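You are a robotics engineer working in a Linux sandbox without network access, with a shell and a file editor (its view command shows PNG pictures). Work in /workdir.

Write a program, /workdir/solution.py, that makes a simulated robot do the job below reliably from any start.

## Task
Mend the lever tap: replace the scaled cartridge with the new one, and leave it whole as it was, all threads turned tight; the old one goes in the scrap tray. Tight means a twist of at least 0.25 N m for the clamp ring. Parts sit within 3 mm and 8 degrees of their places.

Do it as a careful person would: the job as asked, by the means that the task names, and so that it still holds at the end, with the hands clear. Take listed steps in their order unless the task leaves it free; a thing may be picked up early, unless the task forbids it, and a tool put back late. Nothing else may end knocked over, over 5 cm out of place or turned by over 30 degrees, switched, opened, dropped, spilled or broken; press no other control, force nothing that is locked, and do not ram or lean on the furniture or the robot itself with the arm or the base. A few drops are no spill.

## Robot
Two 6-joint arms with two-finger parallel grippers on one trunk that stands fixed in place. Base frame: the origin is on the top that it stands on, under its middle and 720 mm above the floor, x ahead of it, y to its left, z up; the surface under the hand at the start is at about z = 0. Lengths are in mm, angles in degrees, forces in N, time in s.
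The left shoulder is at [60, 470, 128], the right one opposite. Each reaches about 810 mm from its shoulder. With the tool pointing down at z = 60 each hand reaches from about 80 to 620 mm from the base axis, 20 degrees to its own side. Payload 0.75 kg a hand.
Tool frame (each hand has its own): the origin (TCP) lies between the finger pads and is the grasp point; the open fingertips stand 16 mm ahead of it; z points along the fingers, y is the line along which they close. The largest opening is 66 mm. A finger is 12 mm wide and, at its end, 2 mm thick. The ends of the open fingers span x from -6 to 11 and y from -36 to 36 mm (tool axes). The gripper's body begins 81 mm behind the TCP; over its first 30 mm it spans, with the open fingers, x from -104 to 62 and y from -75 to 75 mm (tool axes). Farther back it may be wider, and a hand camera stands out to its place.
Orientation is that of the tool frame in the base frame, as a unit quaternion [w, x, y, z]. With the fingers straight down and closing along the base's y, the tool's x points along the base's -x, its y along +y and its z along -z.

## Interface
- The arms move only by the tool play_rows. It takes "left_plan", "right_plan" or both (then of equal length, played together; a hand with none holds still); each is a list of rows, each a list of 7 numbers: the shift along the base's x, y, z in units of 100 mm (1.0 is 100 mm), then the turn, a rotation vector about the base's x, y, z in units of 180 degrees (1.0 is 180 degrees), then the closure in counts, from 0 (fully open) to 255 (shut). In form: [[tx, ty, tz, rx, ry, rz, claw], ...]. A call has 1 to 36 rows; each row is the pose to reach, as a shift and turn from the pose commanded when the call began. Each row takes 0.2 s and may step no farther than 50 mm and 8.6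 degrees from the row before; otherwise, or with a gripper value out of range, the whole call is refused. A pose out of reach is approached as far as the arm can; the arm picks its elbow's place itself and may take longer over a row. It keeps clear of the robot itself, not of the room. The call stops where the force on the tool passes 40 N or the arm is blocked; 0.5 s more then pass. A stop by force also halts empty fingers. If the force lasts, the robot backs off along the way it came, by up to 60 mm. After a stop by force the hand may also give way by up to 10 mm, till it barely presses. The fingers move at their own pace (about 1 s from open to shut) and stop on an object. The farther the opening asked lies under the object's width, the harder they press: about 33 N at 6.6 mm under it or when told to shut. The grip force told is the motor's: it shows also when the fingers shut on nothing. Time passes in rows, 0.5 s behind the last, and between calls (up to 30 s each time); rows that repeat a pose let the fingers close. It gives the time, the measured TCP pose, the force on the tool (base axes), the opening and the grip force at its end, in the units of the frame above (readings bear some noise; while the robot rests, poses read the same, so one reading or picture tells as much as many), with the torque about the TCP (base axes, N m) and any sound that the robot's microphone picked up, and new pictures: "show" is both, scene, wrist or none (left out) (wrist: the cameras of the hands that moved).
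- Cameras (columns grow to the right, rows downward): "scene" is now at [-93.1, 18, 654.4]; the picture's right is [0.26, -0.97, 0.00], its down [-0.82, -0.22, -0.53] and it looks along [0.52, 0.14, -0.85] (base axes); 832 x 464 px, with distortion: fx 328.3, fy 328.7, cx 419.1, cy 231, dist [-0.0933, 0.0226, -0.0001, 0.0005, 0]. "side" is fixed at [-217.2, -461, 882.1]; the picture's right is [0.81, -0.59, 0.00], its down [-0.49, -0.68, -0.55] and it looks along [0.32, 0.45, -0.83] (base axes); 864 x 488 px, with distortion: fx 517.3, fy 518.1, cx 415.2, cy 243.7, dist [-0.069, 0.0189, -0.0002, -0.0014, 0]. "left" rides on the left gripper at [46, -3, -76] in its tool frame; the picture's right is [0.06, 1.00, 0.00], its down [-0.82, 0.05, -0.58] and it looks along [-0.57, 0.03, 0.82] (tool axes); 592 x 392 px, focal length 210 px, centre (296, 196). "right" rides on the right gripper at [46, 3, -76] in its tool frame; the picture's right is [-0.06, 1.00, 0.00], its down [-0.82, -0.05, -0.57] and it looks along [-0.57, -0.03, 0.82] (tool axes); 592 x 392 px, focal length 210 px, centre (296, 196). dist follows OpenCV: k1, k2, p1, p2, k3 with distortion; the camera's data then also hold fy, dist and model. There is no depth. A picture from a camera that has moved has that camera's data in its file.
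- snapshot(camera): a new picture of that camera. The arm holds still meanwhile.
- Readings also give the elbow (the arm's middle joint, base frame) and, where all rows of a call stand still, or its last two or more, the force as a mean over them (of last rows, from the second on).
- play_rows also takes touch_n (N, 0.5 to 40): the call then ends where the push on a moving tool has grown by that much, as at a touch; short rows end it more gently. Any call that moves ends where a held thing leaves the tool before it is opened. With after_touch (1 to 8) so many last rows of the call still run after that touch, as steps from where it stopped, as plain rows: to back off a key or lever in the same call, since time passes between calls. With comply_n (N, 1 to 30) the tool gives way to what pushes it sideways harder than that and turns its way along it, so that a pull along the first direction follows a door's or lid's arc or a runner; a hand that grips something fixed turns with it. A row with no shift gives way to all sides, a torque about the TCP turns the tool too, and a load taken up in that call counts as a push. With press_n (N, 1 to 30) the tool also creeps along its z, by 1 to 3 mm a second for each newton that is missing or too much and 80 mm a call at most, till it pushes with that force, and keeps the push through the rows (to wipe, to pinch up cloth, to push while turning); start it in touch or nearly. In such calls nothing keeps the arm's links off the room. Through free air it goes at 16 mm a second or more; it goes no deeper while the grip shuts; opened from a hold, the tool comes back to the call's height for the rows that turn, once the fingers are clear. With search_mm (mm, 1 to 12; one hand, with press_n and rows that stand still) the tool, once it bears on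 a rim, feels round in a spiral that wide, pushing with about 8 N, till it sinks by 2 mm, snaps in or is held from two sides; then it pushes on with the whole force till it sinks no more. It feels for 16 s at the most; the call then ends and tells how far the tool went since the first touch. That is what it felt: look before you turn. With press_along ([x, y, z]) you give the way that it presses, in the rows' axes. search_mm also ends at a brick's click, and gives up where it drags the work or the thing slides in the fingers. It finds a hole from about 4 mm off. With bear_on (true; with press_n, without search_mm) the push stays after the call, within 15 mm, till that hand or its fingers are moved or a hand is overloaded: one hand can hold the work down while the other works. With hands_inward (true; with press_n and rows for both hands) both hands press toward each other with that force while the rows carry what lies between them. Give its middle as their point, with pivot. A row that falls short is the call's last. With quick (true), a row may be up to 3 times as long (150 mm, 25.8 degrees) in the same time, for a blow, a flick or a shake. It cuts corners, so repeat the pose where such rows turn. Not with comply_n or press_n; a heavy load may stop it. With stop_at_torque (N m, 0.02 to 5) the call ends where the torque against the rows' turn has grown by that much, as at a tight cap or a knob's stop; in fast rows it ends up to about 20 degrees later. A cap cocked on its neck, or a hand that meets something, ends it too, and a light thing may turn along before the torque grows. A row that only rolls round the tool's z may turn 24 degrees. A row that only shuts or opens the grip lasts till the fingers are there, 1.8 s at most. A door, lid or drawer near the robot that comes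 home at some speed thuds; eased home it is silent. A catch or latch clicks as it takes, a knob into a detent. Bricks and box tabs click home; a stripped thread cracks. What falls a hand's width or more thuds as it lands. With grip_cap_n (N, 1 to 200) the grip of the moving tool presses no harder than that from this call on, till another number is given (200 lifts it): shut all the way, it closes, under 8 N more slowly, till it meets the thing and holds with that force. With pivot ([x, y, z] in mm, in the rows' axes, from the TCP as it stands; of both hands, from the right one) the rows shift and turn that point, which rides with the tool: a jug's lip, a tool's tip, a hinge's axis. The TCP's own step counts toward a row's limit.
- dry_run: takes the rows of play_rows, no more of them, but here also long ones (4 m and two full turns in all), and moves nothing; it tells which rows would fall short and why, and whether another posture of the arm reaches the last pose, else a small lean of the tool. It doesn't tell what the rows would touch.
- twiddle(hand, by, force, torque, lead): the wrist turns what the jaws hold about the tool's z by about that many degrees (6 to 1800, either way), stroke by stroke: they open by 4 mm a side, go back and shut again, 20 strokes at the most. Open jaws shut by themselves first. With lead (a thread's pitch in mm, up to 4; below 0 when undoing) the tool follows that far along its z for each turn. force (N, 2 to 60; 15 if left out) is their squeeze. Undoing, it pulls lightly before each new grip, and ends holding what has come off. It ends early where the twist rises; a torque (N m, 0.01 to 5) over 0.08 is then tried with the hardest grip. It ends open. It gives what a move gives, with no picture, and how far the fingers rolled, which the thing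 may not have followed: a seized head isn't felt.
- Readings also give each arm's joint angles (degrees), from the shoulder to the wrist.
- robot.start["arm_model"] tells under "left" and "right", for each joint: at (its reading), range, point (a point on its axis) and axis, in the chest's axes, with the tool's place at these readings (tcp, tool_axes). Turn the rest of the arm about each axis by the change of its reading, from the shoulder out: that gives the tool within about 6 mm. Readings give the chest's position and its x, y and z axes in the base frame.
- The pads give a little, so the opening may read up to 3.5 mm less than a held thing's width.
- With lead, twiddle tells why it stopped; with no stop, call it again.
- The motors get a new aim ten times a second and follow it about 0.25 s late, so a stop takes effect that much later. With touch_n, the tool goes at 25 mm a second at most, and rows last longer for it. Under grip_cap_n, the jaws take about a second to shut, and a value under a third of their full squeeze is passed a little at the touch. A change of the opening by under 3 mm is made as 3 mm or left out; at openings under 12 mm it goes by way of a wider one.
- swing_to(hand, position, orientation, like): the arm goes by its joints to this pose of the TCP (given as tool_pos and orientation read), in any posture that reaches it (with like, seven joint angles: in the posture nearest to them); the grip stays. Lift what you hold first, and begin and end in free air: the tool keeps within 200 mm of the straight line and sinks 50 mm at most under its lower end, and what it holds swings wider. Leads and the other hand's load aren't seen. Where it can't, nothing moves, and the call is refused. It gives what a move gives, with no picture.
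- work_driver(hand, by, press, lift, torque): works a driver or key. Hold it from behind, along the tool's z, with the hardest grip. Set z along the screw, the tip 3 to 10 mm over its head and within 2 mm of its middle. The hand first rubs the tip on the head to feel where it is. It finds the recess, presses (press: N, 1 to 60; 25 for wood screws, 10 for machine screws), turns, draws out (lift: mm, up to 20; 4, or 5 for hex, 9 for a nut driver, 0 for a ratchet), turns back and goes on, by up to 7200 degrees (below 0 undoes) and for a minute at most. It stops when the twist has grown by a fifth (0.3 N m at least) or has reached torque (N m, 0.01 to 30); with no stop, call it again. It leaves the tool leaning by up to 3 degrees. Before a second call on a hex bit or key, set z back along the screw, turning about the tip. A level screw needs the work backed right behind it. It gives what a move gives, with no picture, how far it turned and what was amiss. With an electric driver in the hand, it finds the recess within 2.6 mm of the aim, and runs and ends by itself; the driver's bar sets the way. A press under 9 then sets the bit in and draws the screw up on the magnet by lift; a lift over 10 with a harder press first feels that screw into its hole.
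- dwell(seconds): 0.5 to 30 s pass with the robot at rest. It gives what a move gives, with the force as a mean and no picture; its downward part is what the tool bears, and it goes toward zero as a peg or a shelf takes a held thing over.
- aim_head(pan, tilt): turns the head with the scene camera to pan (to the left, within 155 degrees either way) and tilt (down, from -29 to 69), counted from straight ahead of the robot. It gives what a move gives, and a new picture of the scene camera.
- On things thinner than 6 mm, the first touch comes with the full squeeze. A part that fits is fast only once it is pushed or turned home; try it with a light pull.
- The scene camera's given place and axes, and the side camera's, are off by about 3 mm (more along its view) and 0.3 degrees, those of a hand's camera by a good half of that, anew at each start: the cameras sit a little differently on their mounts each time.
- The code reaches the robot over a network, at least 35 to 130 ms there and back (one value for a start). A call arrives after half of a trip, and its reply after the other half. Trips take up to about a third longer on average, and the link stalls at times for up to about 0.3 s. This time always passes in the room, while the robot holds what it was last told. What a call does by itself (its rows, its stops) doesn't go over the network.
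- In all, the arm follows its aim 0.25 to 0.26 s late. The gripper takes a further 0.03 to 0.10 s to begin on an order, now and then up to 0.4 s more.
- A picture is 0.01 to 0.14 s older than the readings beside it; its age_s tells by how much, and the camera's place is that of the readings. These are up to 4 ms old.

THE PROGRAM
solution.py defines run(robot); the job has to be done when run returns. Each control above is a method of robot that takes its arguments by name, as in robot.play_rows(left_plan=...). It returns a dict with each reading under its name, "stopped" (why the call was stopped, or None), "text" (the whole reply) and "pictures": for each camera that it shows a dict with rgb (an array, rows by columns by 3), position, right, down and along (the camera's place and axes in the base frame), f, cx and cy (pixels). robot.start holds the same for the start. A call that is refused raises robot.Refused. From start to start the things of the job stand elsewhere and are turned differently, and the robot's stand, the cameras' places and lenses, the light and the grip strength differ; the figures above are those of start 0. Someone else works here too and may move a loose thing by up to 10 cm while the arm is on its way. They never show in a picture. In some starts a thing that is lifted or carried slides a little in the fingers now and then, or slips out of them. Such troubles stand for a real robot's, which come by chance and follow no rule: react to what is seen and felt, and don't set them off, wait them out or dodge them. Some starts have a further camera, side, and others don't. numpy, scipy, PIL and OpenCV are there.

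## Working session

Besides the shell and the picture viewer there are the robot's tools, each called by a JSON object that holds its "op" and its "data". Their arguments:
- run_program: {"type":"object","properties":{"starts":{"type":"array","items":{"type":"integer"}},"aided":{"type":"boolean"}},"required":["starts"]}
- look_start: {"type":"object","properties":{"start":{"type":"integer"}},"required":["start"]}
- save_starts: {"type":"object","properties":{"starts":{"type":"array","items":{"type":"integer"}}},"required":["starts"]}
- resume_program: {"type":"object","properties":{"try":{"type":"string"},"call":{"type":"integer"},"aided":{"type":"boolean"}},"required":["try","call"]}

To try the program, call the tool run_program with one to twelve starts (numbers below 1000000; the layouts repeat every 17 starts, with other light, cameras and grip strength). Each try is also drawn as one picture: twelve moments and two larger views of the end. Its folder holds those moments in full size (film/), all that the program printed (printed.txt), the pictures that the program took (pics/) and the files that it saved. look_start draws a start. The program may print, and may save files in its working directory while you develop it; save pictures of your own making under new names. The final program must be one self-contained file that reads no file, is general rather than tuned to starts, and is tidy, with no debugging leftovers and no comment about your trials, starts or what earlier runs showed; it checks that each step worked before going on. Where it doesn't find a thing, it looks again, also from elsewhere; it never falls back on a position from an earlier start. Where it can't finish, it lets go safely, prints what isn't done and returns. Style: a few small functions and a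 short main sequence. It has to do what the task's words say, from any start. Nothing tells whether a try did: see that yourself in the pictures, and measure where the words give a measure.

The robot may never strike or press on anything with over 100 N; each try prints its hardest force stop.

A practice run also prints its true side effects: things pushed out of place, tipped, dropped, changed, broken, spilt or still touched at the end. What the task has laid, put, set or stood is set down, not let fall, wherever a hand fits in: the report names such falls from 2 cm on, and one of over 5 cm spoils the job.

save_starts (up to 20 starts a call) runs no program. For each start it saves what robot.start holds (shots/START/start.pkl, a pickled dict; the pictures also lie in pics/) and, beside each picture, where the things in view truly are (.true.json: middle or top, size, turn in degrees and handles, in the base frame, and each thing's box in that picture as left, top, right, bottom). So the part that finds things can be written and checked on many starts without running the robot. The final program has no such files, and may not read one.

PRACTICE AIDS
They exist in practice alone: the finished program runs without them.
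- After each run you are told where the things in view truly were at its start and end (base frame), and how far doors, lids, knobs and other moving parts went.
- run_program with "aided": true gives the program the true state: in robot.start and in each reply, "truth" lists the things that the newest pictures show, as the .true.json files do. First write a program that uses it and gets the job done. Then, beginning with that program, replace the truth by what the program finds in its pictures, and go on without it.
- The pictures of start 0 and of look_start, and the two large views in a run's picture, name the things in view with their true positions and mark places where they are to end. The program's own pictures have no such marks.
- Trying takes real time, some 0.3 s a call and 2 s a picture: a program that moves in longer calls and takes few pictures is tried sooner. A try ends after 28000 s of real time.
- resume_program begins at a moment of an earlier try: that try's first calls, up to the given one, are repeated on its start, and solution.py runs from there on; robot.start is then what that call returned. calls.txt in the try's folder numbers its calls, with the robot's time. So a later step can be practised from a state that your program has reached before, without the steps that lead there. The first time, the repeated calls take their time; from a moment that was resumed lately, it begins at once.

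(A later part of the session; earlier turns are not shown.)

```bash
cd /workdir && ls && wc -l core.py parts.py arm.py job.py devhooks.py build.py && cat build.py && cat core.py
```

```text
__pycache__
arm.py
build.py
core.py
dev.py
devhooks.py
job.py
lib0.py
old
parts.py
pics
runs
shots
solution.py
start0
tmp
tools
  269 core.py
  114 parts.py
  201 arm.py
  710 job.py
   32 devhooks.py
    6 build.py
 1332 total
import sys,re
final=len(sys.argv)>1
s=''.join(re.sub(r'^from \w+ import \*\n','\n',open(f'/workdir/{f}.py').read()) for f in ('core','parts','arm','job'))
if final: s=''.join(l for l in s.splitlines(True) if '# DEV' not in l)
else: s=open('/workdir/devhooks.py').read()+s
open('/workdir/solution.py','w').write(s)
from contextlib import suppress

import cv2
import numpy as np
from scipy.ndimage import gaussian_filter1d
from scipy.spatial.transform import Rotation

ORIGIN = np.zeros(3)
UP = np.array([0.0, 0.0, 1.0])
DOWN = np.diag([-1.0, 1.0, -1.0])


class Trouble(Exception):
    """A step of the job did not work."""


# ---------------------------------------------------------------- geometry

def turn(rotvec):
    return Rotation.from_rotvec(rotvec, degrees=True).as_matrix()


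def rotvec(matrix):
    return Rotation.from_matrix(matrix).as_rotvec(degrees=True)


def upright(yaw, lean=0.0):
    """The tool's axes with the fingers down, turned by yaw and leant about their closing line."""
    return turn(yaw * UP) @ DOWN @ turn([0, lean, 0])


def yaw_of(axes):
    return np.degrees(np.arctan2(-axes[0, 1], axes[1, 1]))


def lean_of(axes):
    return np.degrees(np.arctan2(axes[2, 0], -axes[2, 2]))


def tilt_of(axes):
    return np.degrees(np.arccos(np.clip(axes[2, 2], -1, 1)))


def wrap(angle, period=360.0):
    return (angle + period / 2) % period - period / 2


def heading(angle):
    angle = np.radians(angle)
    return np.stack([np.cos(angle), np.sin(angle), 0 * angle], -1)


def apart(a, b):
    """The level distance between two places."""
    return np.hypot(*np.moveaxis(np.subtract(a, b)[..., :2], -1, 0))


def grid(xs, ys, z=0.0):
    return np.stack(np.meshgrid(xs, ys, [z], indexing="ij"), -1)[:, :, 0].astype(float)


class Pose:
    """A place and its axes (columns)."""

    def __init__(self, at, axes=np.eye(3)):
        self.at, self.axes = np.array(at, float), np.array(axes, float)

    def __matmul__(self, other):
        if isinstance(other, Pose):
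            return Pose(self @ other.at, self.axes @ other.axes)
        return np.asarray(other, float) @ self.axes.T + self.at

    def inverse(self):
        return Pose(-self.axes.T @ self.at, self.axes.T)

    def moved(self, step):
        """Shifted by step[:3] and turned about its own place by step[3:]."""
        return Pose(self.at + step[:3], turn(step[3:]) @ self.axes if len(step) > 3 else self.axes)

    def turned(self, yaw):
        return self.moved(np.r_[0, 0, 0, yaw * UP])

    def level(self, z):
        return Pose([*self.at[:2], z], self.axes)

    def to(self, other):
        return np.r_[other.at - self.at, rotvec(other.axes @ self.axes.T)]


class Chain:
    """Kinematics of one arm's six moving joints."""
    MOVING = [0, 1, 3, 4, 5, 6]

    def __init__(self, model, chest):
        self.home, self.limits, axes, points = (
            np.array(model[key], float)[self.MOVING] for key in ("at", "range", "axis", "point"))
        self.axes = axes / np.linalg.norm(axes, axis=1, keepdims=True)
        self.points = points + chest
        self.tool = Pose(np.add(model["tcp"], chest), turn(rotvec(np.transpose(model["tool_axes"]))))

    def forward(self, joints):
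        """The tool's pose and its Jacobian (mm and degrees per degree)."""
        link, axes, points = Pose([0, 0, 0]), [], []
        for axis, point, bend in zip(self.axes, self.points, turn(self.axes * (joints - self.home)[:, None])):
            axes.append(link.axes @ axis)
            points.append(link @ point)
            link = link @ Pose(point - bend @ point, bend)
        tool = link @ self.tool
        return tool, np.c_[np.radians(np.cross(axes, tool.at - points)), axes].T

    def solve(self, goal, joints):
        """The joint angles for a pose, from a guess nearby; None if there are none."""
        for _ in range(40):
            tool, jacobian = self.forward(joints)
            miss = tool.to(goal)
            if np.abs(miss).max() < 0.01:
                return joints
            step = np.linalg.lstsq(jacobian, miss, rcond=1e-4)[0]
            joints = joints + step / max(1.0, np.abs(step).max() / 25)
        return None


# ---------------------------------------------------------------- pictures

class View:
    """A picture with its lens and the pose of its camera."""

    def __init__(self, picture):
        self.rgb = np.asarray(picture["rgb"], np.float32)
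        axes = np.transpose([picture["right"], picture["down"], picture["along"]])
        self.pose = Pose(picture["position"], turn(rotvec(axes)))
        self.focal = np.array([picture["f"], picture.get("fy", picture["f"])])
        self.centre = np.array([picture["cx"], picture["cy"]]) - 0.5
        self.dist = np.array(picture.get("dist", np.zeros(5)), float)
        smooth = cv2.GaussianBlur(self.rgb, (0, 0), 0.7)
        self.slopes = [np.gradient(smooth, axis=axis) for axis in (1, 0)]

    def project(self, points, pose=None):
        local = (pose or self.pose).inverse() @ points
        x, y = np.moveaxis(local[..., :2] / np.maximum(local[..., 2:], 1.0), -1, 0)
        k1, k2, p1, p2, k3 = self.dist
        r2 = x * x + y * y
        radial = 1 + r2 * (k1 + r2 * (k2 + r2 * k3))
        bent = np.stack([x * radial + 2 * p1 * x * y + p2 * (r2 + 2 * x * x),
                         y * radial + 2 * p2 * x * y + p1 * (r2 + 2 * y * y)], -1)
        return bent * self.focal + self.centre

    def colours(self, pixels):
        """The colours at a 2-D array of pixel places; black outside the picture."""
        return cv2.remap(self.rgb, pixels.astype(np.float32), None, cv2.INTER_CUBIC)

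    def inside(self, pixels, margin=2):
        return ((pixels > margin) & (pixels < np.array(self.rgb.shape[1::-1]) - 1 - margin)).all(-1)


# A cue says how the colour changes across an edge, going outward: weights of
# red, green and blue, scaled so that 1 is a faint edge. ANY takes every change.
ONTO_TABLE = np.array([-1.0, 1.0, 0.0]) / 4
OFF_DARK = np.array([1.0, 1.0, 1.0]) / 20
OFF_BRASS = np.array([-1.0, 0.0, 1.0]) / 5
OFF_BLUE = np.array([0.0, 1.0, -1.0]) / 4
OFF_RED = np.array([-1.0, 1.0, 0.0]) / 12
ANY = None
STEP = 0.25


def normals_of(pixels):
    along = np.gradient(pixels, axis=0)
    return along[:, ::-1] * [-1, 1] / (np.linalg.norm(along, axis=1, keepdims=True) + 1e-9)


def strength_of(slope, cue):
    return np.linalg.norm(slope, axis=-1) / 12 if cue is None else np.maximum(slope @ cue, 0)


def likeness(view, outline, place, shifts=np.zeros((1, 3))):
    """How well the picture's edges run along an outline, up to 1, for each shift of its place."""
    scores = []
    for edge, cue in outline:
        nx, ny = normals_of(view.project(place @ edge)).T[..., None]
        spots = view.project(place @ edge + shifts[:, None]).astype(np.float32)
        gx, gy = (cv2.remap(slope, spots, None, cv2.INTER_LINEAR) for slope in view.slopes)
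        across, along = strength_of(gx * nx + gy * ny, cue) ** 2, strength_of(gx * ny - gy * nx, cue) ** 2
        scores.append((across - along) / (across + along + 0.3))
    return np.hstack(scores).mean(1)


def scan(view, edges, guesses, span, step):
    """For each guess, the best level shift within span mm, as (likeness, pose); the best first."""
    offsets, found = grid(*[np.arange(-span, span + 0.1, step)] * 2).reshape(-1, 3), []
    for guess in guesses:
        if view.inside(view.project(guess.at), -20):
            scores = likeness(view, edges(guess.inverse() @ view.pose.at), guess, offsets)
            found.append((scores.max(), guess.moved(offsets[scores.argmax()])))
    return sorted(found, key=lambda entry: -entry[0])


def measure(model, x, spread, reach):
    """Edge strengths across a model's outlines, and how each parameter shifts those."""
    strokes, across, strength = model(x), np.arange(-reach, reach + STEP / 2, STEP), []
    normals = [normals_of(pixels) for _, pixels, _ in strokes]
    for (view, pixels, cue), normal in zip(strokes, normals):
        colours = view.colours(pixels[:, None] + across[:, None] * normal[:, None])
        slope = gaussian_filter1d(colours, 0.6 / STEP, axis=1, order=1) / STEP
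        strength.append(strength_of(slope, cue) * view.inside(pixels)[:, None])
    flat = lambda found: np.vstack([pixels for _, pixels, _ in found])
    shifts = [((flat(model(x + 0.01 * step)) - flat(strokes)) * np.vstack(normals)).sum(1) * 100
              for step in np.diag(spread)]
    return np.vstack(strength), np.transpose(shifts)


def best_guess(strength, shifts, reach):
    """The parameters (in spreads) that lay the outlines on most edges, by a narrowing search."""
    random = np.random.default_rng(0)
    rows = np.arange(len(strength))
    soft = strength ** 2 / (1 + strength ** 2)
    guesses, width = np.zeros((1, shifts.shape[1])), 1.0
    sway = np.sqrt((shifts ** 2).sum(1).mean())
    for _ in range(7):
        blurred = gaussian_filter1d(soft, max(0.5, 0.2 * width * sway) / STEP, axis=1, mode="constant")
        guesses = np.repeat(guesses, 1500 // len(guesses), axis=0)
        guesses = guesses + width * random.normal(size=guesses.shape)
        places = np.clip((guesses @ shifts.T + reach) / STEP + 0.5, 0, soft.shape[1] - 1).astype(int)
        score = blurred[rows, places].mean(1) * np.exp(-0.01 * (guesses ** 2).sum(1))
        guesses, width = guesses[np.argsort(-score)[:15]], width * 0.55
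    return guesses[0]


def fit(model, spread, reach=0.0):
    """The parameters that lay a model's outlines on the edges in its pictures.

    model(x) lists strokes (view, pixels, cue), each running anticlockwise round its thing;
    x is near zero, within about spread. With a reach (pixels) a wide search comes first.
    """
    spread = np.array(spread, float)
    x = np.zeros(len(spread))
    if reach:
        x = best_guess(*measure(model, x, spread, reach), reach)
    for window in (2.0, 1.0):
        strength, shifts = measure(model, x * spread, spread, 5.0)
        across, rows, step = np.arange(-5.0, 5.1, STEP), np.arange(len(strength)), np.zeros(len(x))
        peaks = np.zeros_like(strength)
        peaks[:, 1:-1] = (strength[:, 1:-1] >= strength[:, :-2]) & (strength[:, 1:-1] > strength[:, 2:])
        peaks *= strength ** 2 / (1 + strength ** 2)
        for _ in range(8):
            near = peaks * np.exp(-0.5 * ((across - (shifts @ step)[:, None]) / window) ** 2)
            pick = np.clip(near.argmax(1), 1, len(across) - 2)
            low, top, high = (strength[rows, pick + k] for k in (-1, 0, 1))
            found = across[pick] + STEP * np.clip(0.5 * (high - low) / (2 * top - low - high + 1e-9), -1, 1)
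            miss = found - shifts @ step
            weight = near[rows, pick] / (1 + (miss / (0.5 * window)) ** 2) / 0.6 ** 2
            step = np.linalg.solve(shifts.T * weight @ shifts + np.eye(len(x)), shifts.T * weight @ found - x)
        x = x + step
    return x * spread


def locate(view, edges, guess, spread, frame=None):
    """The pose near guess whose edges lie on the picture's, as (likeness, pose).

    spread bounds the shifts along and the turns about the axes of frame (or of guess).
    """
    frame, found = frame or guess, []
    for reach in (0.0, 22.0):
        outline, local = edges(guess.inverse() @ view.pose.at), frame.inverse() @ guess
        placed = lambda x: frame @ Pose(x[:3], turn(x[3:])) @ local
        pose = placed(fit(lambda x: [(view, view.project(placed(x) @ edge), cue) for edge, cue in outline],
                          spread, reach))
        found.append((likeness(view, outline, pose)[0], pose))
    return max(found, key=lambda entry: entry[0])
```

```bash
cd /workdir && cat parts.py && cat arm.py
```

```text
from core import *

# ---------------------------------------------------------------- shapes (mm)

RIM = 103.0
STEM_TOP = 141.0
PLATE_TOP = 19.5
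TRAY_FLOOR = 4.0


def line(a, b, count):
    return np.linspace(a, b, count)


def arc(radius, height, start=0.0, end=360.0, count=40):
    """Points on a level circle, anticlockwise seen from above."""
    return radius * heading(start + (np.arange(count) + 0.5) * (end - start) / count) + height * UP


def facing(eye, radius, height, half, count=24):
    """The part of a level circle that is nearest to the eye, or with half below 0 farthest."""
    middle = np.degrees(np.arctan2(eye[1], eye[0])) + (180 if half < 0 else 0)
    return arc(radius, height, middle - abs(half), middle + abs(half), count)


def box_edges(eye, x, y, top, cue):
    """The outline of a box on the table: the foot of each side that faces the eye, else its top."""
    corners, edges = np.array([[x, -y, top], [x, y, top], [-x, y, top], [-x, -y, top]], float), []
    for a, b in zip(corners, np.roll(corners, -1, axis=0)):
        faces_eye = np.cross(b - a, UP) @ (eye - a) > 0
        edges.append((line(0.94 * a + 0.06 * b, 0.06 * a + 0.94 * b, 24) * [1, 1, not faces_eye], cue))
    return edges


def plate_edges(eye):
    return box_edges(eye, 60, 80, PLATE_TOP, ONTO_TABLE)


def tap_edges(eye):
    spout = [line([12, -170, 84], [12, -85, 66], 16), line([-12, -85, 66], [-12, -170, 84], 16)]
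    return plate_edges(eye) + [(edge, ANY) for edge in spout]


def tray_edges(eye):
    return box_edges(eye, 50, 65, 27, OFF_RED)


def leaflet_edges(eye):
    corners = np.array([[65, 210, 132], [0, 210, 0], [0, -210, 0], [65, -210, 132]], float)
    return [(line(0.97 * a + 0.03 * b, 0.03 * a + 0.97 * b, 20), ONTO_TABLE) for a, b in zip(corners, corners[1:])]


def rim_edges(eye):
    return [(arc(24.25, RIM), ANY), (arc(19.9, RIM), ANY)]


def neck_edges(eye):
    return [(facing(eye, 12, 51.2, 150, 30), ANY), (facing(eye, 12, 28.3, 60, 10), ANY),
            (facing(eye, 4.3, 73.8, -70, 10), ANY)]


def cartridge_edges(eye):
    return neck_edges(eye) + [(facing(eye, 17.5, 28.3, 80), ANY), (facing(eye, 17.5, 0, 70), ANY)]


def hexagon_edges(eye):
    corners = arc(20.78, 19.3, -30, 390, 7)
    return [(arc(12.3, 19.3), ANY)] + [(line(0.9 * a + 0.1 * b, 0.1 * a + 0.9 * b, 8), ANY)
                                       for a, b in zip(corners, corners[1:])]


def ring_edges(eye):
    return hexagon_edges(eye) + [(facing(eye, 19.7, 0, 60, 16), ANY)]


def dome_edges(eye):
    return [(arc(20.8, 19), ANY), (arc(12.5, 19, count=30), ANY), (facing(eye, 24.25, 13.4, 70, 16), ANY),
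            (facing(eye, 24.25, 0, 60, 16), ANY)]


def handle_edges(eye):
    return [(arc(19.4, 24.5, -60, 240), ANY), (facing(eye, 21, 0, 70, 16), ANY),
            (line([7.6, -80, 28.2], [7.6, -25, 24], 16), ANY), (line([-7.6, -25, 24], [-7.6, -80, 28.2], 16), ANY)]


class Part:
    """A part of the tap. Its frame lies at its foot, with the tap's axes when it is fitted."""

    def __init__(self, name, edges, height, seat, entry, tips, width, period=0, ahead=4.0, fitted=None, lever=0, top=0, press_width=0):
        self.name, self.height, self.lever, self.top, self.press_width = name, height, lever, top, press_width
        self.edges, self.fitted_edges = edges, fitted or edges
        self.seat = seat        # the height of its foot in the tap
        self.entry = entry      # the height of its foot where it first meets what guides it
        self.tips = tips        # the height of the fingertips over its foot when it is held
        self.width = width      # the opening when it is held
        self.period = period    # the turn after which it looks the same; 0 if it is round
        self.ahead = ahead      # where its axis lies between the pads, along the tool's x
        self.pose = None        # where it was last seen on the table

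    def grasp(self, at, yaw, lean=0.0):
        """The tool's pose for holding the part where it stands upright."""
        axes = upright(yaw, lean)
        return Pose(at + (self.tips + 6) * UP - axes @ [self.ahead, 0, 10], axes)

    def spread(self, shift, rise=1.5, tilt=0.01):
        return [shift, shift, rise, tilt, tilt, 4 if self.period else 0.01]


def tap_parts():
    return (Part("handle", handle_edges, 32, 123, STEM_TOP, 2.0, 40.5, period=360, lever=90, top=26.5, press_width=13),
            Part("dome cover", dome_edges, 19, RIM, 115.5, 2.5, 47.5, top=19, press_width=29),
            Part("clamp ring", ring_edges, 19.3, 96, 118.5, 9.8, 35.4, period=60, ahead=0.0, fitted=hexagon_edges),
            Part("old cartridge", cartridge_edges, 74, 67, RIM, 39, 22.5, fitted=neck_edges),
            Part("new cartridge", cartridge_edges, 74, 67, RIM, 39, 22.5, fitted=neck_edges))
from parts import *

# ---------------------------------------------------------------- the robot

FULL_OPENING = 66.0
# Degrees that each joint lags: by friction, by the arm's weight, and by the hand's lopsided weight.
DEAD_BAND = np.array([0.12, 0.5, 0.25, 0.07, 0.07, 0.2])
SAG = np.array([0.0, -0.8, -0.5, 0.0, 0.0, 0.0])
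DROOP = np.array([0.0, 0.04, 0.05, 0.3, 0.3, 0.0])


def claw_for(opening):
    return 255 * (1 - min(opening / FULL_OPENING, 1))


class Rig:
    """The robot, its newest reply and the sounds that it has heard."""

    def __init__(self, robot):
        self.robot, self.reply, self.sounds = robot, robot.start, ""

    def call(self, control, **arguments):
        try:
            self.reply = getattr(self.robot, control)(**arguments)
        except self.robot.Refused as refusal:
            raise Trouble(f"the robot refused: {refusal}") from None
        self.sounds += "".join(text for text in self.reply["text"].splitlines() if text.startswith("heard"))
        return self.reply

    def look(self, camera):
        return View(self.robot.snapshot(camera=camera)["pictures"][camera])


class Arm:
    """One arm. Its poses are true ones, as far as its calibration knows them."""

    def __init__(self, rig, side, lean):
        self.rig, self.side = rig, side
        self.chain = Chain(rig.reply["arm_model"][side], np.array(rig.reply["chest position"]))
        self.shoulder = self.chain.points[0]
        self.easy_yaw = -90.0 * np.sign(self.shoulder[1])
        self.lean = lean                # how it leans at the tap, to reach that far
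        self.home = Pose([240, 0.85 * self.shoulder[1], 280], upright(self.easy_yaw))
        self.home_joints = self.chain.solve(self.home, self.read_joints())
        self.offsets = np.zeros(6)      # the true joint angles less the read ones
        self.mount = np.zeros(3)        # the true place of the camera less the stated one, in tool axes
        self.slack = np.zeros(6)        # where each joint stands in its dead band, -1 to 1
        self.claw = 0.0
        self.tap = None                 # the tap's pose as this arm sees it
        self.part = self.held = None    # what it holds, and the pose of that in the tool's frame

    def read(self, name):
        return np.array(self.rig.reply[f"{self.side}_{name}"], float)

    def read_joints(self):
        """The joint angles, made finer by the reading of the tool's pose."""
        angles = self.read("joint angles")[Chain.MOVING]
        axes = Rotation.from_quat(np.roll(self.read("orientation"), -1)).as_matrix()
        solved = self.chain.solve(Pose(self.read("tool_pos"), axes), angles)
        return angles if solved is None else solved

    def pose(self):
        return self.chain.forward(self.read_joints() + self.offsets)[0]

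    def yaw(self, axes):
        return self.easy_yaw + wrap(yaw_of(axes) - self.easy_yaw)

    def reaches(self, pose):
        joints = self.chain.solve(pose, self.home_joints)
        low, high = self.chain.limits.T
        return joints is not None and np.all((joints > low + [3, 3, 14, 3, 3, 3]) & (joints < high - 3))

    def look(self):
        """A picture from the hand; its tool and pose are the true ones of hand and camera."""
        view = self.rig.look(self.side)
        view.joints, view.stated, view.opening = self.read_joints(), view.pose, float(self.read("opening"))
        view.tool, view.pose = self.camera(view, self.offsets)
        keep(self, view)  # DEV
        return view

    def camera(self, view, offsets):
        tool = self.chain.forward(view.joints + offsets)[0]
        camera = tool @ self.chain.forward(view.joints)[0].inverse() @ view.stated
        return tool, camera.moved(tool.axes @ self.mount)

    def plan(self, steps, claw):
        steps = np.array(steps, float)
        return {f"{self.side}_plan": np.c_[steps[:, :3] / 100, steps[:, 3:] / 180, np.full(len(steps), claw)].tolist()}

    def play(self, steps, **options):
        """Play rows of shifts (mm) and turns (degrees); True if they ran to their end."""
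        reply = self.rig.call("play_rows", **self.plan(steps, self.claw), **options)
        trace(self, steps, options)  # DEV
        if self.part and self.read("opening") < self.part.width - 8:
            name, self.part = self.part.name, None
            raise Trouble(f"the {name} slipped out of the fingers")
        return not reply["stopped"]

    def command(self, joints, slack):
        """The pose that has to be commanded for the joints to truly stand so."""
        tool, jacobian = self.chain.forward(joints)
        droop = np.cross(tool.axes[:, 0], UP) @ jacobian[3:] * DROOP
        return self.chain.forward(joints - self.offsets + slack * DEAD_BAND + SAG + droop)[0]

    def steps(self, path):
        """The steps to command for a path of poses, and the joints' slack after them."""
        joints, slack, steps = self.read_joints() + self.offsets, self.slack, []
        start = self.command(joints, slack)
        for pose in path:
            ahead = self.chain.solve(pose, joints)
            if ahead is None:
                raise Trouble(f"the {self.side} hand cannot reach {pose.at.round()}")
            slack, joints = np.clip(slack + (ahead - joints) / 0.08, -1, 1), ahead
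            steps.append(start.to(self.command(joints, slack)))
        return steps, slack

    def can_follow(self, path, opening):
        """Whether the arm gets through a path without meeting the robot or its limits."""
        return all(map(self.reaches, path)) and "fall short" not in self.rig.robot.dry_run(
            **self.plan(self.steps(path)[0], claw_for(opening)))["text"]

    def follow(self, path, **options):
        """Pass through poses, one a row. A push that the hand now exerts stays."""
        steps, self.slack = self.steps(path)
        return self.play(steps + steps[-1:], **options)

    def move(self, *goals, pace=25.0, swing=6.5, **options):
        """Go straight from pose to pose, by at most pace mm and swing degrees a row."""
        path, start = [], self.pose()
        for goal in goals:
            step = start.to(goal)
            count = int(max(np.linalg.norm(step[:3]) / pace, np.linalg.norm(step[3:]) / swing)) + 1
            path += [start.moved(step * k / count) for k in range(1, count + 1)]
            start = goal
        return all(self.follow(path[first:first + 35], **options) for first in range(0, len(path), 35))

    def rise(self, height, pace=2.0):
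        return self.move(self.pose().moved(height * UP), pace=pace)

    def settle(self, goal, within, pace=8.0):
        """Go to a pose in free air and correct till the hand rests within so many mm of it."""
        for attempt in range(10):
            miss = self.pose().to(goal)
            error = max(np.hypot(*miss[:2]), abs(miss[2]) / 1.5, np.linalg.norm(miss[3:]) / 1.5)
            if error < within * (1 + 0.15 * attempt) + 0.5 * max(attempt - 5, 0):
                return
            if not self.move(goal, pace=pace) or (attempt and "out of reach" in self.rig.reply["text"]):
                break
        raise Trouble(f"the {self.side} hand did not get to {goal.at.round()}")

    def grip(self, opening):
        before, self.claw, self.part = self.claw, claw_for(opening), None
        if self.claw != before:
            self.play(np.zeros((1, 6)))
        return float(self.read("opening"))


# ---------------------------------------------------------------- calibration

# The corners of a fingertip as the hand's camera sees them, in tool axes (y: which side).
FINGER = np.array([[18.2, 1, -13.3], [9.0, 1, 16.0], [-1.1, 1, 16.1], [-4.7, 1, -7.0]])
JOINT_SPREAD = np.array([0.8, 0.8, 1.2, 2.2, 2.2, 1.5])


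def finger_edges(opening):
    edges = []
    for side in (1, -1):
        corners = FINGER * [1, side * opening / 2, 1]
        for a, b, share in zip(corners, corners[1:], ((0.5, 0.93), (0.15, 0.85), (0.08, 0.6))):
            edges.append(line(a + share[0] * (b - a), a + share[1] * (b - a), 10)[::side])
    return edges


def fit_mount(arm, views):
    """Find the camera's true place on the hand from the fingers in its pictures."""
    def fingers(x):
        return [(view, view.project(view.tool @ edge, view.pose.moved(view.tool.axes @ x)), OFF_DARK)
                for view in views for edge in finger_edges(view.opening)]

    arm.mount = arm.mount + fit(fingers, [1.5, 1.5, 2], 9)


def fit_joints(arm, views, top):
    """Find the joints' offsets and the tap's pose from its plate and top; gives the likeness."""
    def placed(x):
        return arm.tap.moved(np.r_[x[6:8], 0, 0, 0, x[8]])

    def strokes(x):
        cameras = [arm.camera(view, arm.offsets + x[:6])[1] for view in views]
        return [(view, view.project(placed(x) @ edge, camera), cue)
                for view, camera, outline in zip(views, cameras, outlines) for edge, cue in outline]

    spread, x = np.r_[JOINT_SPREAD, 2.5, 2.5, 0.7], np.zeros(9)
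    for edges, scale, reach in (([], 1, 35), ([], 0.5, 18), (top, 0.3, 12), (top, 1, 0)):
        outlines = [plate_edges(placed(x).inverse() @ view.pose.at) + edges for view in views]
        x = x + fit(lambda y: strokes(x + y), scale * spread, reach)
    arm.offsets, arm.tap = arm.offsets + x[:6], placed(x)
    for view in views:
        view.tool, view.pose = arm.camera(view, arm.offsets)
    note('cal', arm.side, arm.mount, arm.offsets, arm.tap.at, [[round(float(likeness(v, o, arm.tap)[0]), 2) for o in (oo[:4], oo[4:])] for v, oo in zip(views, outlines)])  # DEV
    return np.mean([likeness(view, outline, arm.tap) for view, outline in zip(views, outlines)])
```

```bash
cd /workdir && sed -n 1,380p job.py
```

```text
from arm import *

# ---------------------------------------------------------------- finding things

SEEN = 0.5      # the likeness from which a thing counts as found
TABLE = grid(np.arange(-140, 400, 2), np.arange(-460, 460, 2))


def best_of(found):
    return max(found, key=lambda entry: entry[0], default=(0.0, None))


def search(view, edges, around, radius, yaws):
    """The best pose of an upright thing near a place, as (likeness, pose)."""
    steps = np.arange(-radius, radius + 1, 50)
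    guesses = [Pose(around + offset).turned(yaw) for offset in grid(steps, steps).reshape(-1, 3) for yaw in yaws]
    found = scan(view, edges, guesses, 26, max(2, view.pose.at[2] / 200))
    return best_of(locate(view, edges, pose, [2, 2, 0.5, 0.01, 0.01, 4]) for _, pose in found[:4])


def blue_patch(view):
    """Where the new cartridge's blue body shows on the table, or None."""
    red, green, blue = np.moveaxis(view.colours(view.project(TABLE + 18 * UP)), -1, 0)
    is_blue = (blue - green > 0.2 * blue + 5) & (blue - red > 0.4 * blue + 5)
    area = cv2.GaussianBlur(4 * cv2.boxFilter(is_blue.astype(np.float32), -1, (19, 19), normalize=False), (0, 0), 3)
    return Pose(TABLE.reshape(-1, 3)[area.argmax()]) if area.max() > 40 else None


def from_above(view, height=0.0):
    """The logarithms of the colours over TABLE."""
    return np.log(cv2.GaussianBlur(view.colours(view.project(TABLE + height * UP)), (0, 0), 1.0).clip(1))


def bare_table(view):
    """For each point of TABLE, how far it is from anything but bare table (mm)."""
    colours = from_above(view)
    red, green, blue = np.moveaxis(colours, -1, 0)
    usual = np.median(colours[green - red > 0.05], axis=0)
    bare = ((green - red > 0.5 * (usual[1] - usual[0])) & (np.abs(green - blue - usual[1] + usual[2]) < 0.2)
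            & (green > usual[1] - 0.9))
    return 2 * cv2.distanceTransform(cv2.medianBlur(bare.astype(np.uint8), 5), cv2.DIST_L2, 5)


def newcomers(before, after):
    """The places on the table where something has appeared between two pictures, the plainest first."""
    change = from_above(after, 15).clip(3) - from_above(before, 15).clip(3)
    change = cv2.GaussianBlur(np.linalg.norm(change - np.median(change, axis=(0, 1)), axis=-1), (0, 0), 6)
    peaks = (change == cv2.dilate(change, np.ones((25, 25)))) & (change > 0.12) & (bare_table(after) < 12)
    return TABLE[peaks][np.argsort(-change[peaks])]


# ---------------------------------------------------------------- room for the hand

def hand_points(opening):
    """Points on the outside of fingers, rail, motor and camera, in the tool's frame."""
    fingers = [[x, y, 16 - up] for up in (0, 20, 40, 65) for x in (-1 - 0.16 * up, 9 + 0.31 * up)
               for y in (opening / 2, opening / 2 + 3 + 0.55 * up)]
    body = [[25, 82, -69], [-25, 82, -69], [25, 45, -69], [-25, 45, -69],
            [-104, 25, -81], [-85, 50, -81], [-65, 25, -81], [62, 15, -65]]
    half = np.array(fingers + body, float)
    return np.vstack([half, half * [1, -1, 1]])


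def clearance(points, obstacles):
    """The least distance of points (last but one axis) from obstacles (end, end, radius, top)."""
    gaps = []
    for a, b, radius, top in obstacles:
        a, way = np.array(a[:2]), np.subtract(b[:2], a[:2])
        share = np.clip((points[..., :2] - a) @ way / (way @ way + 1e-9), 0, 1)
        aside, above = apart(points[..., :2], a + share[..., None] * way) - radius, points[..., 2] - top
        gaps.append(np.where(above > 0, np.hypot(aside.clip(0), above), aside).min(-1))
    return np.min(gaps, axis=0)


def placed_shape(place, shape):
    return [(place @ [*a, 0], place @ [*b, 0], radius, top) for a, b, radius, top in shape] if place else []


# Obstacles are made of upright bars with round ends: their ends (x, y), radius and top.
TAP_SHAPE = [((0, 0), (0, 0), 28, 155), ((0, -20), (0, -100), 13, 83), ((0, -100), (0, -184), 13, 98),
             ((-35, -60), (-35, 60), 30, 22), ((35, -60), (35, 60), 30, 22),
             ((50, 0), (115, -45), 18, 55), ((50, 0), (115, 45), 18, 55)]
LEAFLET_SHAPE = [((x, -200), (x, 200), 25, min(2 * x + 50, 265)) for x in range(20, 200, 30)]
TRUNK_SHAPE = [((0, 0), (0, 0), 22, 700), ((0, 0), (0, 0), 50, 60)]
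FOOT_SHAPE = [((0, 0), (0, 0), 116, 60), ((0, 0), (0, 0), 75, 170)]
TRUNK_BERTH = 135.0     # from this far off the hand clears the trunk however it is turned


def within_reach(arm, pose, floor=160):
    """The pose, lowered if the arm cannot reach so high there."""
    heights = np.arange(pose.at[2], floor, -4)
    return next(filter(arm.reaches, map(pose.level, heights)), pose.level(min(floor, pose.at[2])))


def off_trunk(at):
    return at * np.r_[[max(1, TRUNK_BERTH / apart(at, ORIGIN))] * 2, 1]


def route(arm, goal):
    """The way to a pose: up, over everything and round the trunk, and down."""
    start = arm.pose()
    first, last = (np.r_[pose.at, arm.yaw(pose.axes), lean_of(pose.axes)] for pose in (start, goal))
    if apart(first, last) < 30 and np.abs(last - first)[3:].max() < 15:
        first[2] = last[2] = max(first[2], last[2])
        between = []
    else:
        cruise = 195 if not arm.part else 170 if arm.part.height > 50 else 184
        first[2], last[2] = max(first[2], cruise), max(last[2], cruise)
        between = [Pose(off_trunk(step[:3]), upright(*step[3:])) for step in np.linspace(first, last, 7)]
    return [within_reach(arm, pose) for pose in (start.level(first[2]), *between, goal.level(last[2]))] + [goal]


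def travel(arm, goal, within=2.0):
    if not arm.move(*route(arm, goal), pace=35, swing=8):
        raise Trouble(f"the {arm.side} hand met something on its way")
    arm.settle(goal, within)


def rest(*arms):
    for arm in arms:
        if apart(arm.pose().at, arm.home.at) > 10:
            travel(arm, arm.home, 6)


def carrying(arm, at, yaw):
    """The tool's pose, turned by yaw, at which what it holds stands upright at a place."""
    tool = arm.held.inverse()
    return Pose(at).turned(yaw - yaw_of(tool.axes)) @ tool


class Job:
    """What is known of the table, and where the hands have room on it."""

    def __init__(self, robot):
        self.rig = Rig(robot)
        self.left, self.right = Arm(self.rig, "left", lean=-15.0), Arm(self.rig, "right", lean=0.0)
        self.handle, self.dome, self.ring, self.old, self.new = self.parts = tap_parts()
        self.overview = self.bare = self.leaflet = self.tray = None

    def loose_shapes(self, but):
        return [(part.pose.at, part.pose @ [0, -part.lever, 0], 24 if part.height < 50 else 18, part.height)
                for part in self.parts if part.pose and part is not but]

    def obstacles(self, arm, but):
        shapes = placed_shape(arm.tap, TAP_SHAPE) + placed_shape(self.leaflet, LEAFLET_SHAPE) + TRUNK_SHAPE
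        for shoulder in (self.left.shoulder, self.right.shoulder):
            shapes += placed_shape(Pose(shoulder), FOOT_SHAPE)
        return shapes + self.loose_shapes(but)

    def best_grasp(self, arm, part):
        """The hold on a loose part that leaves most room round the hand, in the part's frame; or None."""
        spins = (50, 70, 90, 110, 130, 270) if part.lever else range(0, 360, part.period or 6)
        holds = [part.grasp(ORIGIN, spin, lean) for spin in spins for lean in (0, -20, 20)]
        points, obstacles, ranked = hand_points(part.width + 20), self.obstacles(arm, part), []
        for hold in holds:
            goal = part.pose @ hold
            room = min(clearance(goal @ points, obstacles), 20)
            effort = 0.03 * abs(arm.yaw(goal.axes) - arm.easy_yaw) + 0.7 * abs(lean_of(hold.axes))
            effort += 0.1 * abs(wrap(yaw_of(hold.axes) - 90)) if part.lever else 0
            if room > -8:
                ranked.append((room - effort, hold))
        for merit, hold in sorted(ranked, key=lambda entry: -entry[0]):
            if arm.reaches(part.pose @ hold) and arm.can_follow(route(arm, part.pose @ hold), part.width + 20):
                note('grasp plan', part.name, yaw_of((part.pose @ hold).axes), lean_of(hold.axes), merit)  # DEV
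                return hold
        return None

    def parking(self, arm):
        """The tool's pose for standing what it holds on a bare spot with room all round."""
        part, spots, ranked = arm.part, TABLE[::5, ::5].reshape(-1, 3), []
        reach = apart(spots, arm.shoulder)
        effort = 0.02 * apart(spots, arm.tap.at) + 0.2 * (np.abs(reach - 310) - 110).clip(0)
        for turned in (0, 45, -45):
            tool = carrying(arm, ORIGIN, arm.easy_yaw + turned)
            spine = tool @ arm.held @ line(ORIGIN, [0, -part.lever, 0], 3)
            bare = np.min([np.roll(self.bare, (-at[:2] / 2).astype(int), (0, 1))[::5, ::5].ravel() for at in spine], 0)
            points = np.vstack([tool @ hand_points(FULL_OPENING), *(arc(24, 0, count=8) + at for at in spine)])
            room = np.minimum(clearance(spots[:, None] + points, self.obstacles(arm, part)), 0.6 * (bare - 25))
            merit = np.where((room > 5) & (reach < 480), np.minimum(room, 24) - effort - 0.1 * abs(turned), -np.inf)
            ranked += [(merit[k], tool.moved(spots[k])) for k in np.argsort(-merit)[:8] if merit[k] > -np.inf]
        for merit, goal in sorted(ranked, key=lambda entry: -entry[0]):
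            if arm.can_follow(route(arm, goal), part.width + 20):
                note('parking', part.name, goal.at, yaw_of(goal.axes), merit)  # DEV
                return goal
        raise Trouble(f"there is no room on the table for the {part.name}")


# ---------------------------------------------------------------- looking

def tap_yaw(arm):
    return arm.easy_yaw + yaw_of(arm.tap.axes)


def seated(arm, part):
    return arm.tap @ Pose(part.seat * UP)


def survey(job):
    """Find tap, tray, leaflet, new cartridge and bare table with the head's camera."""
    rest(job.left, job.right)
    for pan, tilt in ((0, 66), (-25, 60), (25, 60), (0, 45)):
        view = View(job.rig.call("aim_head", pan=pan, tilt=tilt)["pictures"]["scene"])
        score, tap = search(view, tap_edges, np.array([200.0, 0, 0]), 150, range(-30, 31, 6))
        note('survey', score, tap.at, yaw_of(tap.axes))  # DEV
        if score > 0.45:
            job.left.tap = job.right.tap = tap.level(0)
            job.overview, job.bare, job.new.pose = view, bare_table(view), blue_patch(view)
            score, leaflet = search(view, leaflet_edges, np.array([350.0, 0, 0]), 200, range(-30, 31, 3))
            note('leaflet', score, leaflet.at, yaw_of(leaflet.axes))  # DEV
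            job.leaflet = leaflet if score > SEEN else None
            return
    raise Trouble("the tap is not to be seen")


def calibrate(arm, top, lowest):
    """Learn how the arm truly stands, from pictures of the tap's plate and of the edges at its top."""
    views, inward = [], np.sign(arm.shoulder[1]) * np.array([0.0, 1.0, 0.0])
    before = arm.offsets, arm.mount, arm.tap
    arm.grip(FULL_OPENING)
    for stations in (((30, 1.0), (0, 1.0), (0, 0.5), (25, 0.1)), ((45, 0.3), (15, 0.75), (45, 0.9))):
        for up, turned in stations:
            station = Pose(arm.tap.at + (lowest + up) * UP, upright(tap_yaw(arm) - turned * arm.easy_yaw))
            station = next((station.moved(shift * inward) for shift in range(0, 100, 5)
                            if arm.reaches(station.moved((shift - 8) * inward))), station)
            if views:
                arm.settle(station, 4, pace=25)
            else:
                travel(arm, station, 4)
            views.append(arm.look())
        fit_mount(arm, views)
        if fit_joints(arm, views, top) > SEEN:
            return
        arm.offsets, arm.mount, arm.tap = before
        for view in views:
            view.tool, view.pose = arm.camera(view, arm.offsets)
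    raise Trouble(f"the {arm.side} hand's pictures do not match the tap")


def hover(arm, part):
    """The pose of the hand for looking down on a part in the tap."""
    above = max(part.seat + part.height, STEM_TOP) + 12 - part.tips
    return part.grasp(arm.tap.at + above * UP, tap_yaw(arm), arm.lean)


def inspect(arm, part):
    """The pose of a part on the tap, seated or perched, or None if it is not there."""
    arm.grip(FULL_OPENING)
    yaws = range(0, 60, 10) if part.period == 60 else [0]
    for step in ([0, 0, 0], [0, 0, 12, 0, 0, -0.3 * arm.easy_yaw]):
        travel(arm, hover(arm, part).moved(np.array(step)), 1.5)
        view = arm.look()
        score, pose = best_of(locate(view, part.fitted_edges, seated(arm, part).turned(yaw), part.spread(1.5, 2))
                              for yaw in yaws)
        if score < SEEN:
            guesses = [arm.tap @ Pose(z * UP).turned(yaw) for z in np.arange(part.seat, part.entry + 5, 6) for yaw in yaws]
            score, pose = best_of(locate(view, part.fitted_edges, guess, part.spread(3, 3, 8)) for guess in guesses)
            score -= 0.05
        note('inspect', part.name, score, pose.at - seated(arm, part).at, yaw_of(pose.axes), tilt_of(pose.axes))  # DEV
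        if score > SEEN:
            return pose
    return None


def ground(job, arm, at):
    """The place on whatever lies under a point: the tap's plate, the tray or the table."""
    on = lambda thing, x, y: thing and np.all(np.abs(thing.inverse() @ at)[:2] < [x, y])
    return np.r_[at[:2], PLATE_TOP if on(arm.tap, 60, 80) else TRAY_FLOOR if on(job.tray, 50, 65) else 0.0]


def sight(job, arm, part, around):
    """Look for a loose part where it was last seen, else near a place; True if it is there."""
    view = arm.look()
    score, pose = locate(view, part.edges, part.pose, part.spread(4)) if part.pose else (0.0, None)
    if score < SEEN + 0.1:
        score, pose = search(view, part.edges, ground(job, arm, around), 50, np.arange(0, part.period or 1, 10))
        if pose:
            score, pose = locate(view, part.edges, pose, part.spread(2))
    note('sight', part.name, score, pose and pose.at, pose and yaw_of(pose.axes))  # DEV
    others = job.loose_shapes(part)
    seen = score > SEEN and not (others and clearance(pose.at[None], others) < 0)
    part.pose = pose if seen else None
    return seen


def look_at(job, arm, part, at):
    """Bring the hand's camera over a place and look for a part there."""
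    hold = part.pose and job.best_grasp(arm, part)
    stations = [(part.pose @ hold).level(124)] if hold else []
    stations += [Pose(off_trunk(at), upright(arm.easy_yaw + turned, lean)).level(170)
                 for turned, lean in ((0, 0), (0, -20), (-45, 0), (45, 0), (0, -35))]
    for station in stations:
        if arm.reaches(station) and arm.can_follow(route(arm, station), FULL_OPENING):
            travel(arm, station, 3)
            return sight(job, arm, part, at)
    return False


def find(job, arm, part):
    """Find a loose part: where it was last seen, where the table has changed, else all round the tap."""
    arm.grip(FULL_OPENING)
    if part.pose and look_at(job, arm, part, part.pose.at):
        return
    part.pose = None
    rest(job.left, job.right)
    places = list(newcomers(job.overview, job.rig.look("scene")))
    places = [at for at in places if clearance(at[None], job.loose_shapes(part) + TRUNK_SHAPE) > 10][:5]
    note('newcomers', *places)  # DEV
    for at in places + [arm.tap.at + offset for offset in arc(100, 0, count=6)]:
        if look_at(job, arm, part, at):
            return
    raise Trouble(f"the {part.name} is not to be seen")


def see_held(arm):
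    """Measure how the part lies in the fingers."""
    view, part = arm.look(), arm.part
    pads, guess = view.tool @ Pose([4, 0, 11]), view.tool @ arm.held
    spread = np.array([2, 0.15, 2.5, 0.3, 2.5, 3 if part.lever else 0.2])
    score, pose = locate(view, part.edges, guess, spread, pads)
    if score < SEEN:
        slid = [pads @ Pose([0, 0, down], turn([0, tip, 0])) @ pads.inverse() for down in (0, 5) for tip in (-12, 0, 12)]
        score, pose = best_of(locate(view, part.edges, slide @ guess, 1.5 * spread, pads) for slide in slid)
    note('held', part.name, score, (view.tool.inverse() @ pose).at, arm.held.to(view.tool.inverse() @ pose))  # DEV
    if score < 0.4:
        raise Trouble(f"the {part.name} does not lie in the fingers as it should")
    arm.held = view.tool.inverse() @ pose


# ---------------------------------------------------------------- handling

def grasp(arm, part, place, goal):
    """Come straight down on a part and take hold of it."""
    arm.grip(part.width + 20)
    arm.settle(goal.level(max(arm.pose().at[2] - 1, goal.at[2])), 1.5)
    arm.settle(goal, 0.8)
    opening = arm.grip(0)
    note('grasp', part.name, opening, goal.to(arm.pose()))  # DEV
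    if abs(opening - part.width) > 3:
        raise Trouble(f"the fingers missed the {part.name}")
    arm.part, arm.held, part.pose = part, goal.inverse() @ place, None


def lift_clear(job, arm):
    """Lift what is held off the table, and a little away from whatever is nearest."""
    start, obstacles = arm.pose().moved(8 * UP), job.obstacles(arm, arm.part)
    points = np.vstack([hand_points(arm.part.width), arm.held @ arc(20, 0, count=8)])
    steps = [np.zeros(3), *arc(12, 0, count=8)]
    step = max(steps, key=lambda step: min(clearance(start.moved(step) @ points, obstacles), 12))
    arm.move(start, start.moved(step), pace=6)


def pick_up(job, arm, part):
    """Take a loose part after a last look from close by; one that lies awkwardly is first stood elsewhere."""
    for _ in range(5):
        find(job, arm, part)
        hold = job.best_grasp(arm, part)
        if not hold:
            raise Trouble(f"there is no room for the hand at the {part.name}")
        travel(arm, (part.pose @ hold).moved((part.height - part.tips + 12) * UP), 1.5)
        score, place = locate(arm.look(), part.edges, part.pose, part.spread(2))
        note('close', part.name, score, part.pose.to(place))  # DEV
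        if score > SEEN and apart(place.at, part.pose.at) < 6:
            grasp(arm, part, place, place @ hold)
            lift_clear(job, arm)
            if abs(lean_of(hold.axes)) < 1 or part is job.old:
                return
            park(job, arm)
    raise Trouble(f"the {part.name} is not where it was seen")


def set_down(job, arm, goal):
    """Lower what is held till it stands, let go, and see that it stays."""
    part = arm.part
    travel(arm, goal.moved(18 * UP))
    for _ in range(3):
        arm.move(goal.moved(-10 * UP), pace=2, touch_n=6)
        if arm.pose().at[2] < goal.at[2] + 10:
            break
    else:
        raise Trouble(f"something is in the way of the {part.name}")
```

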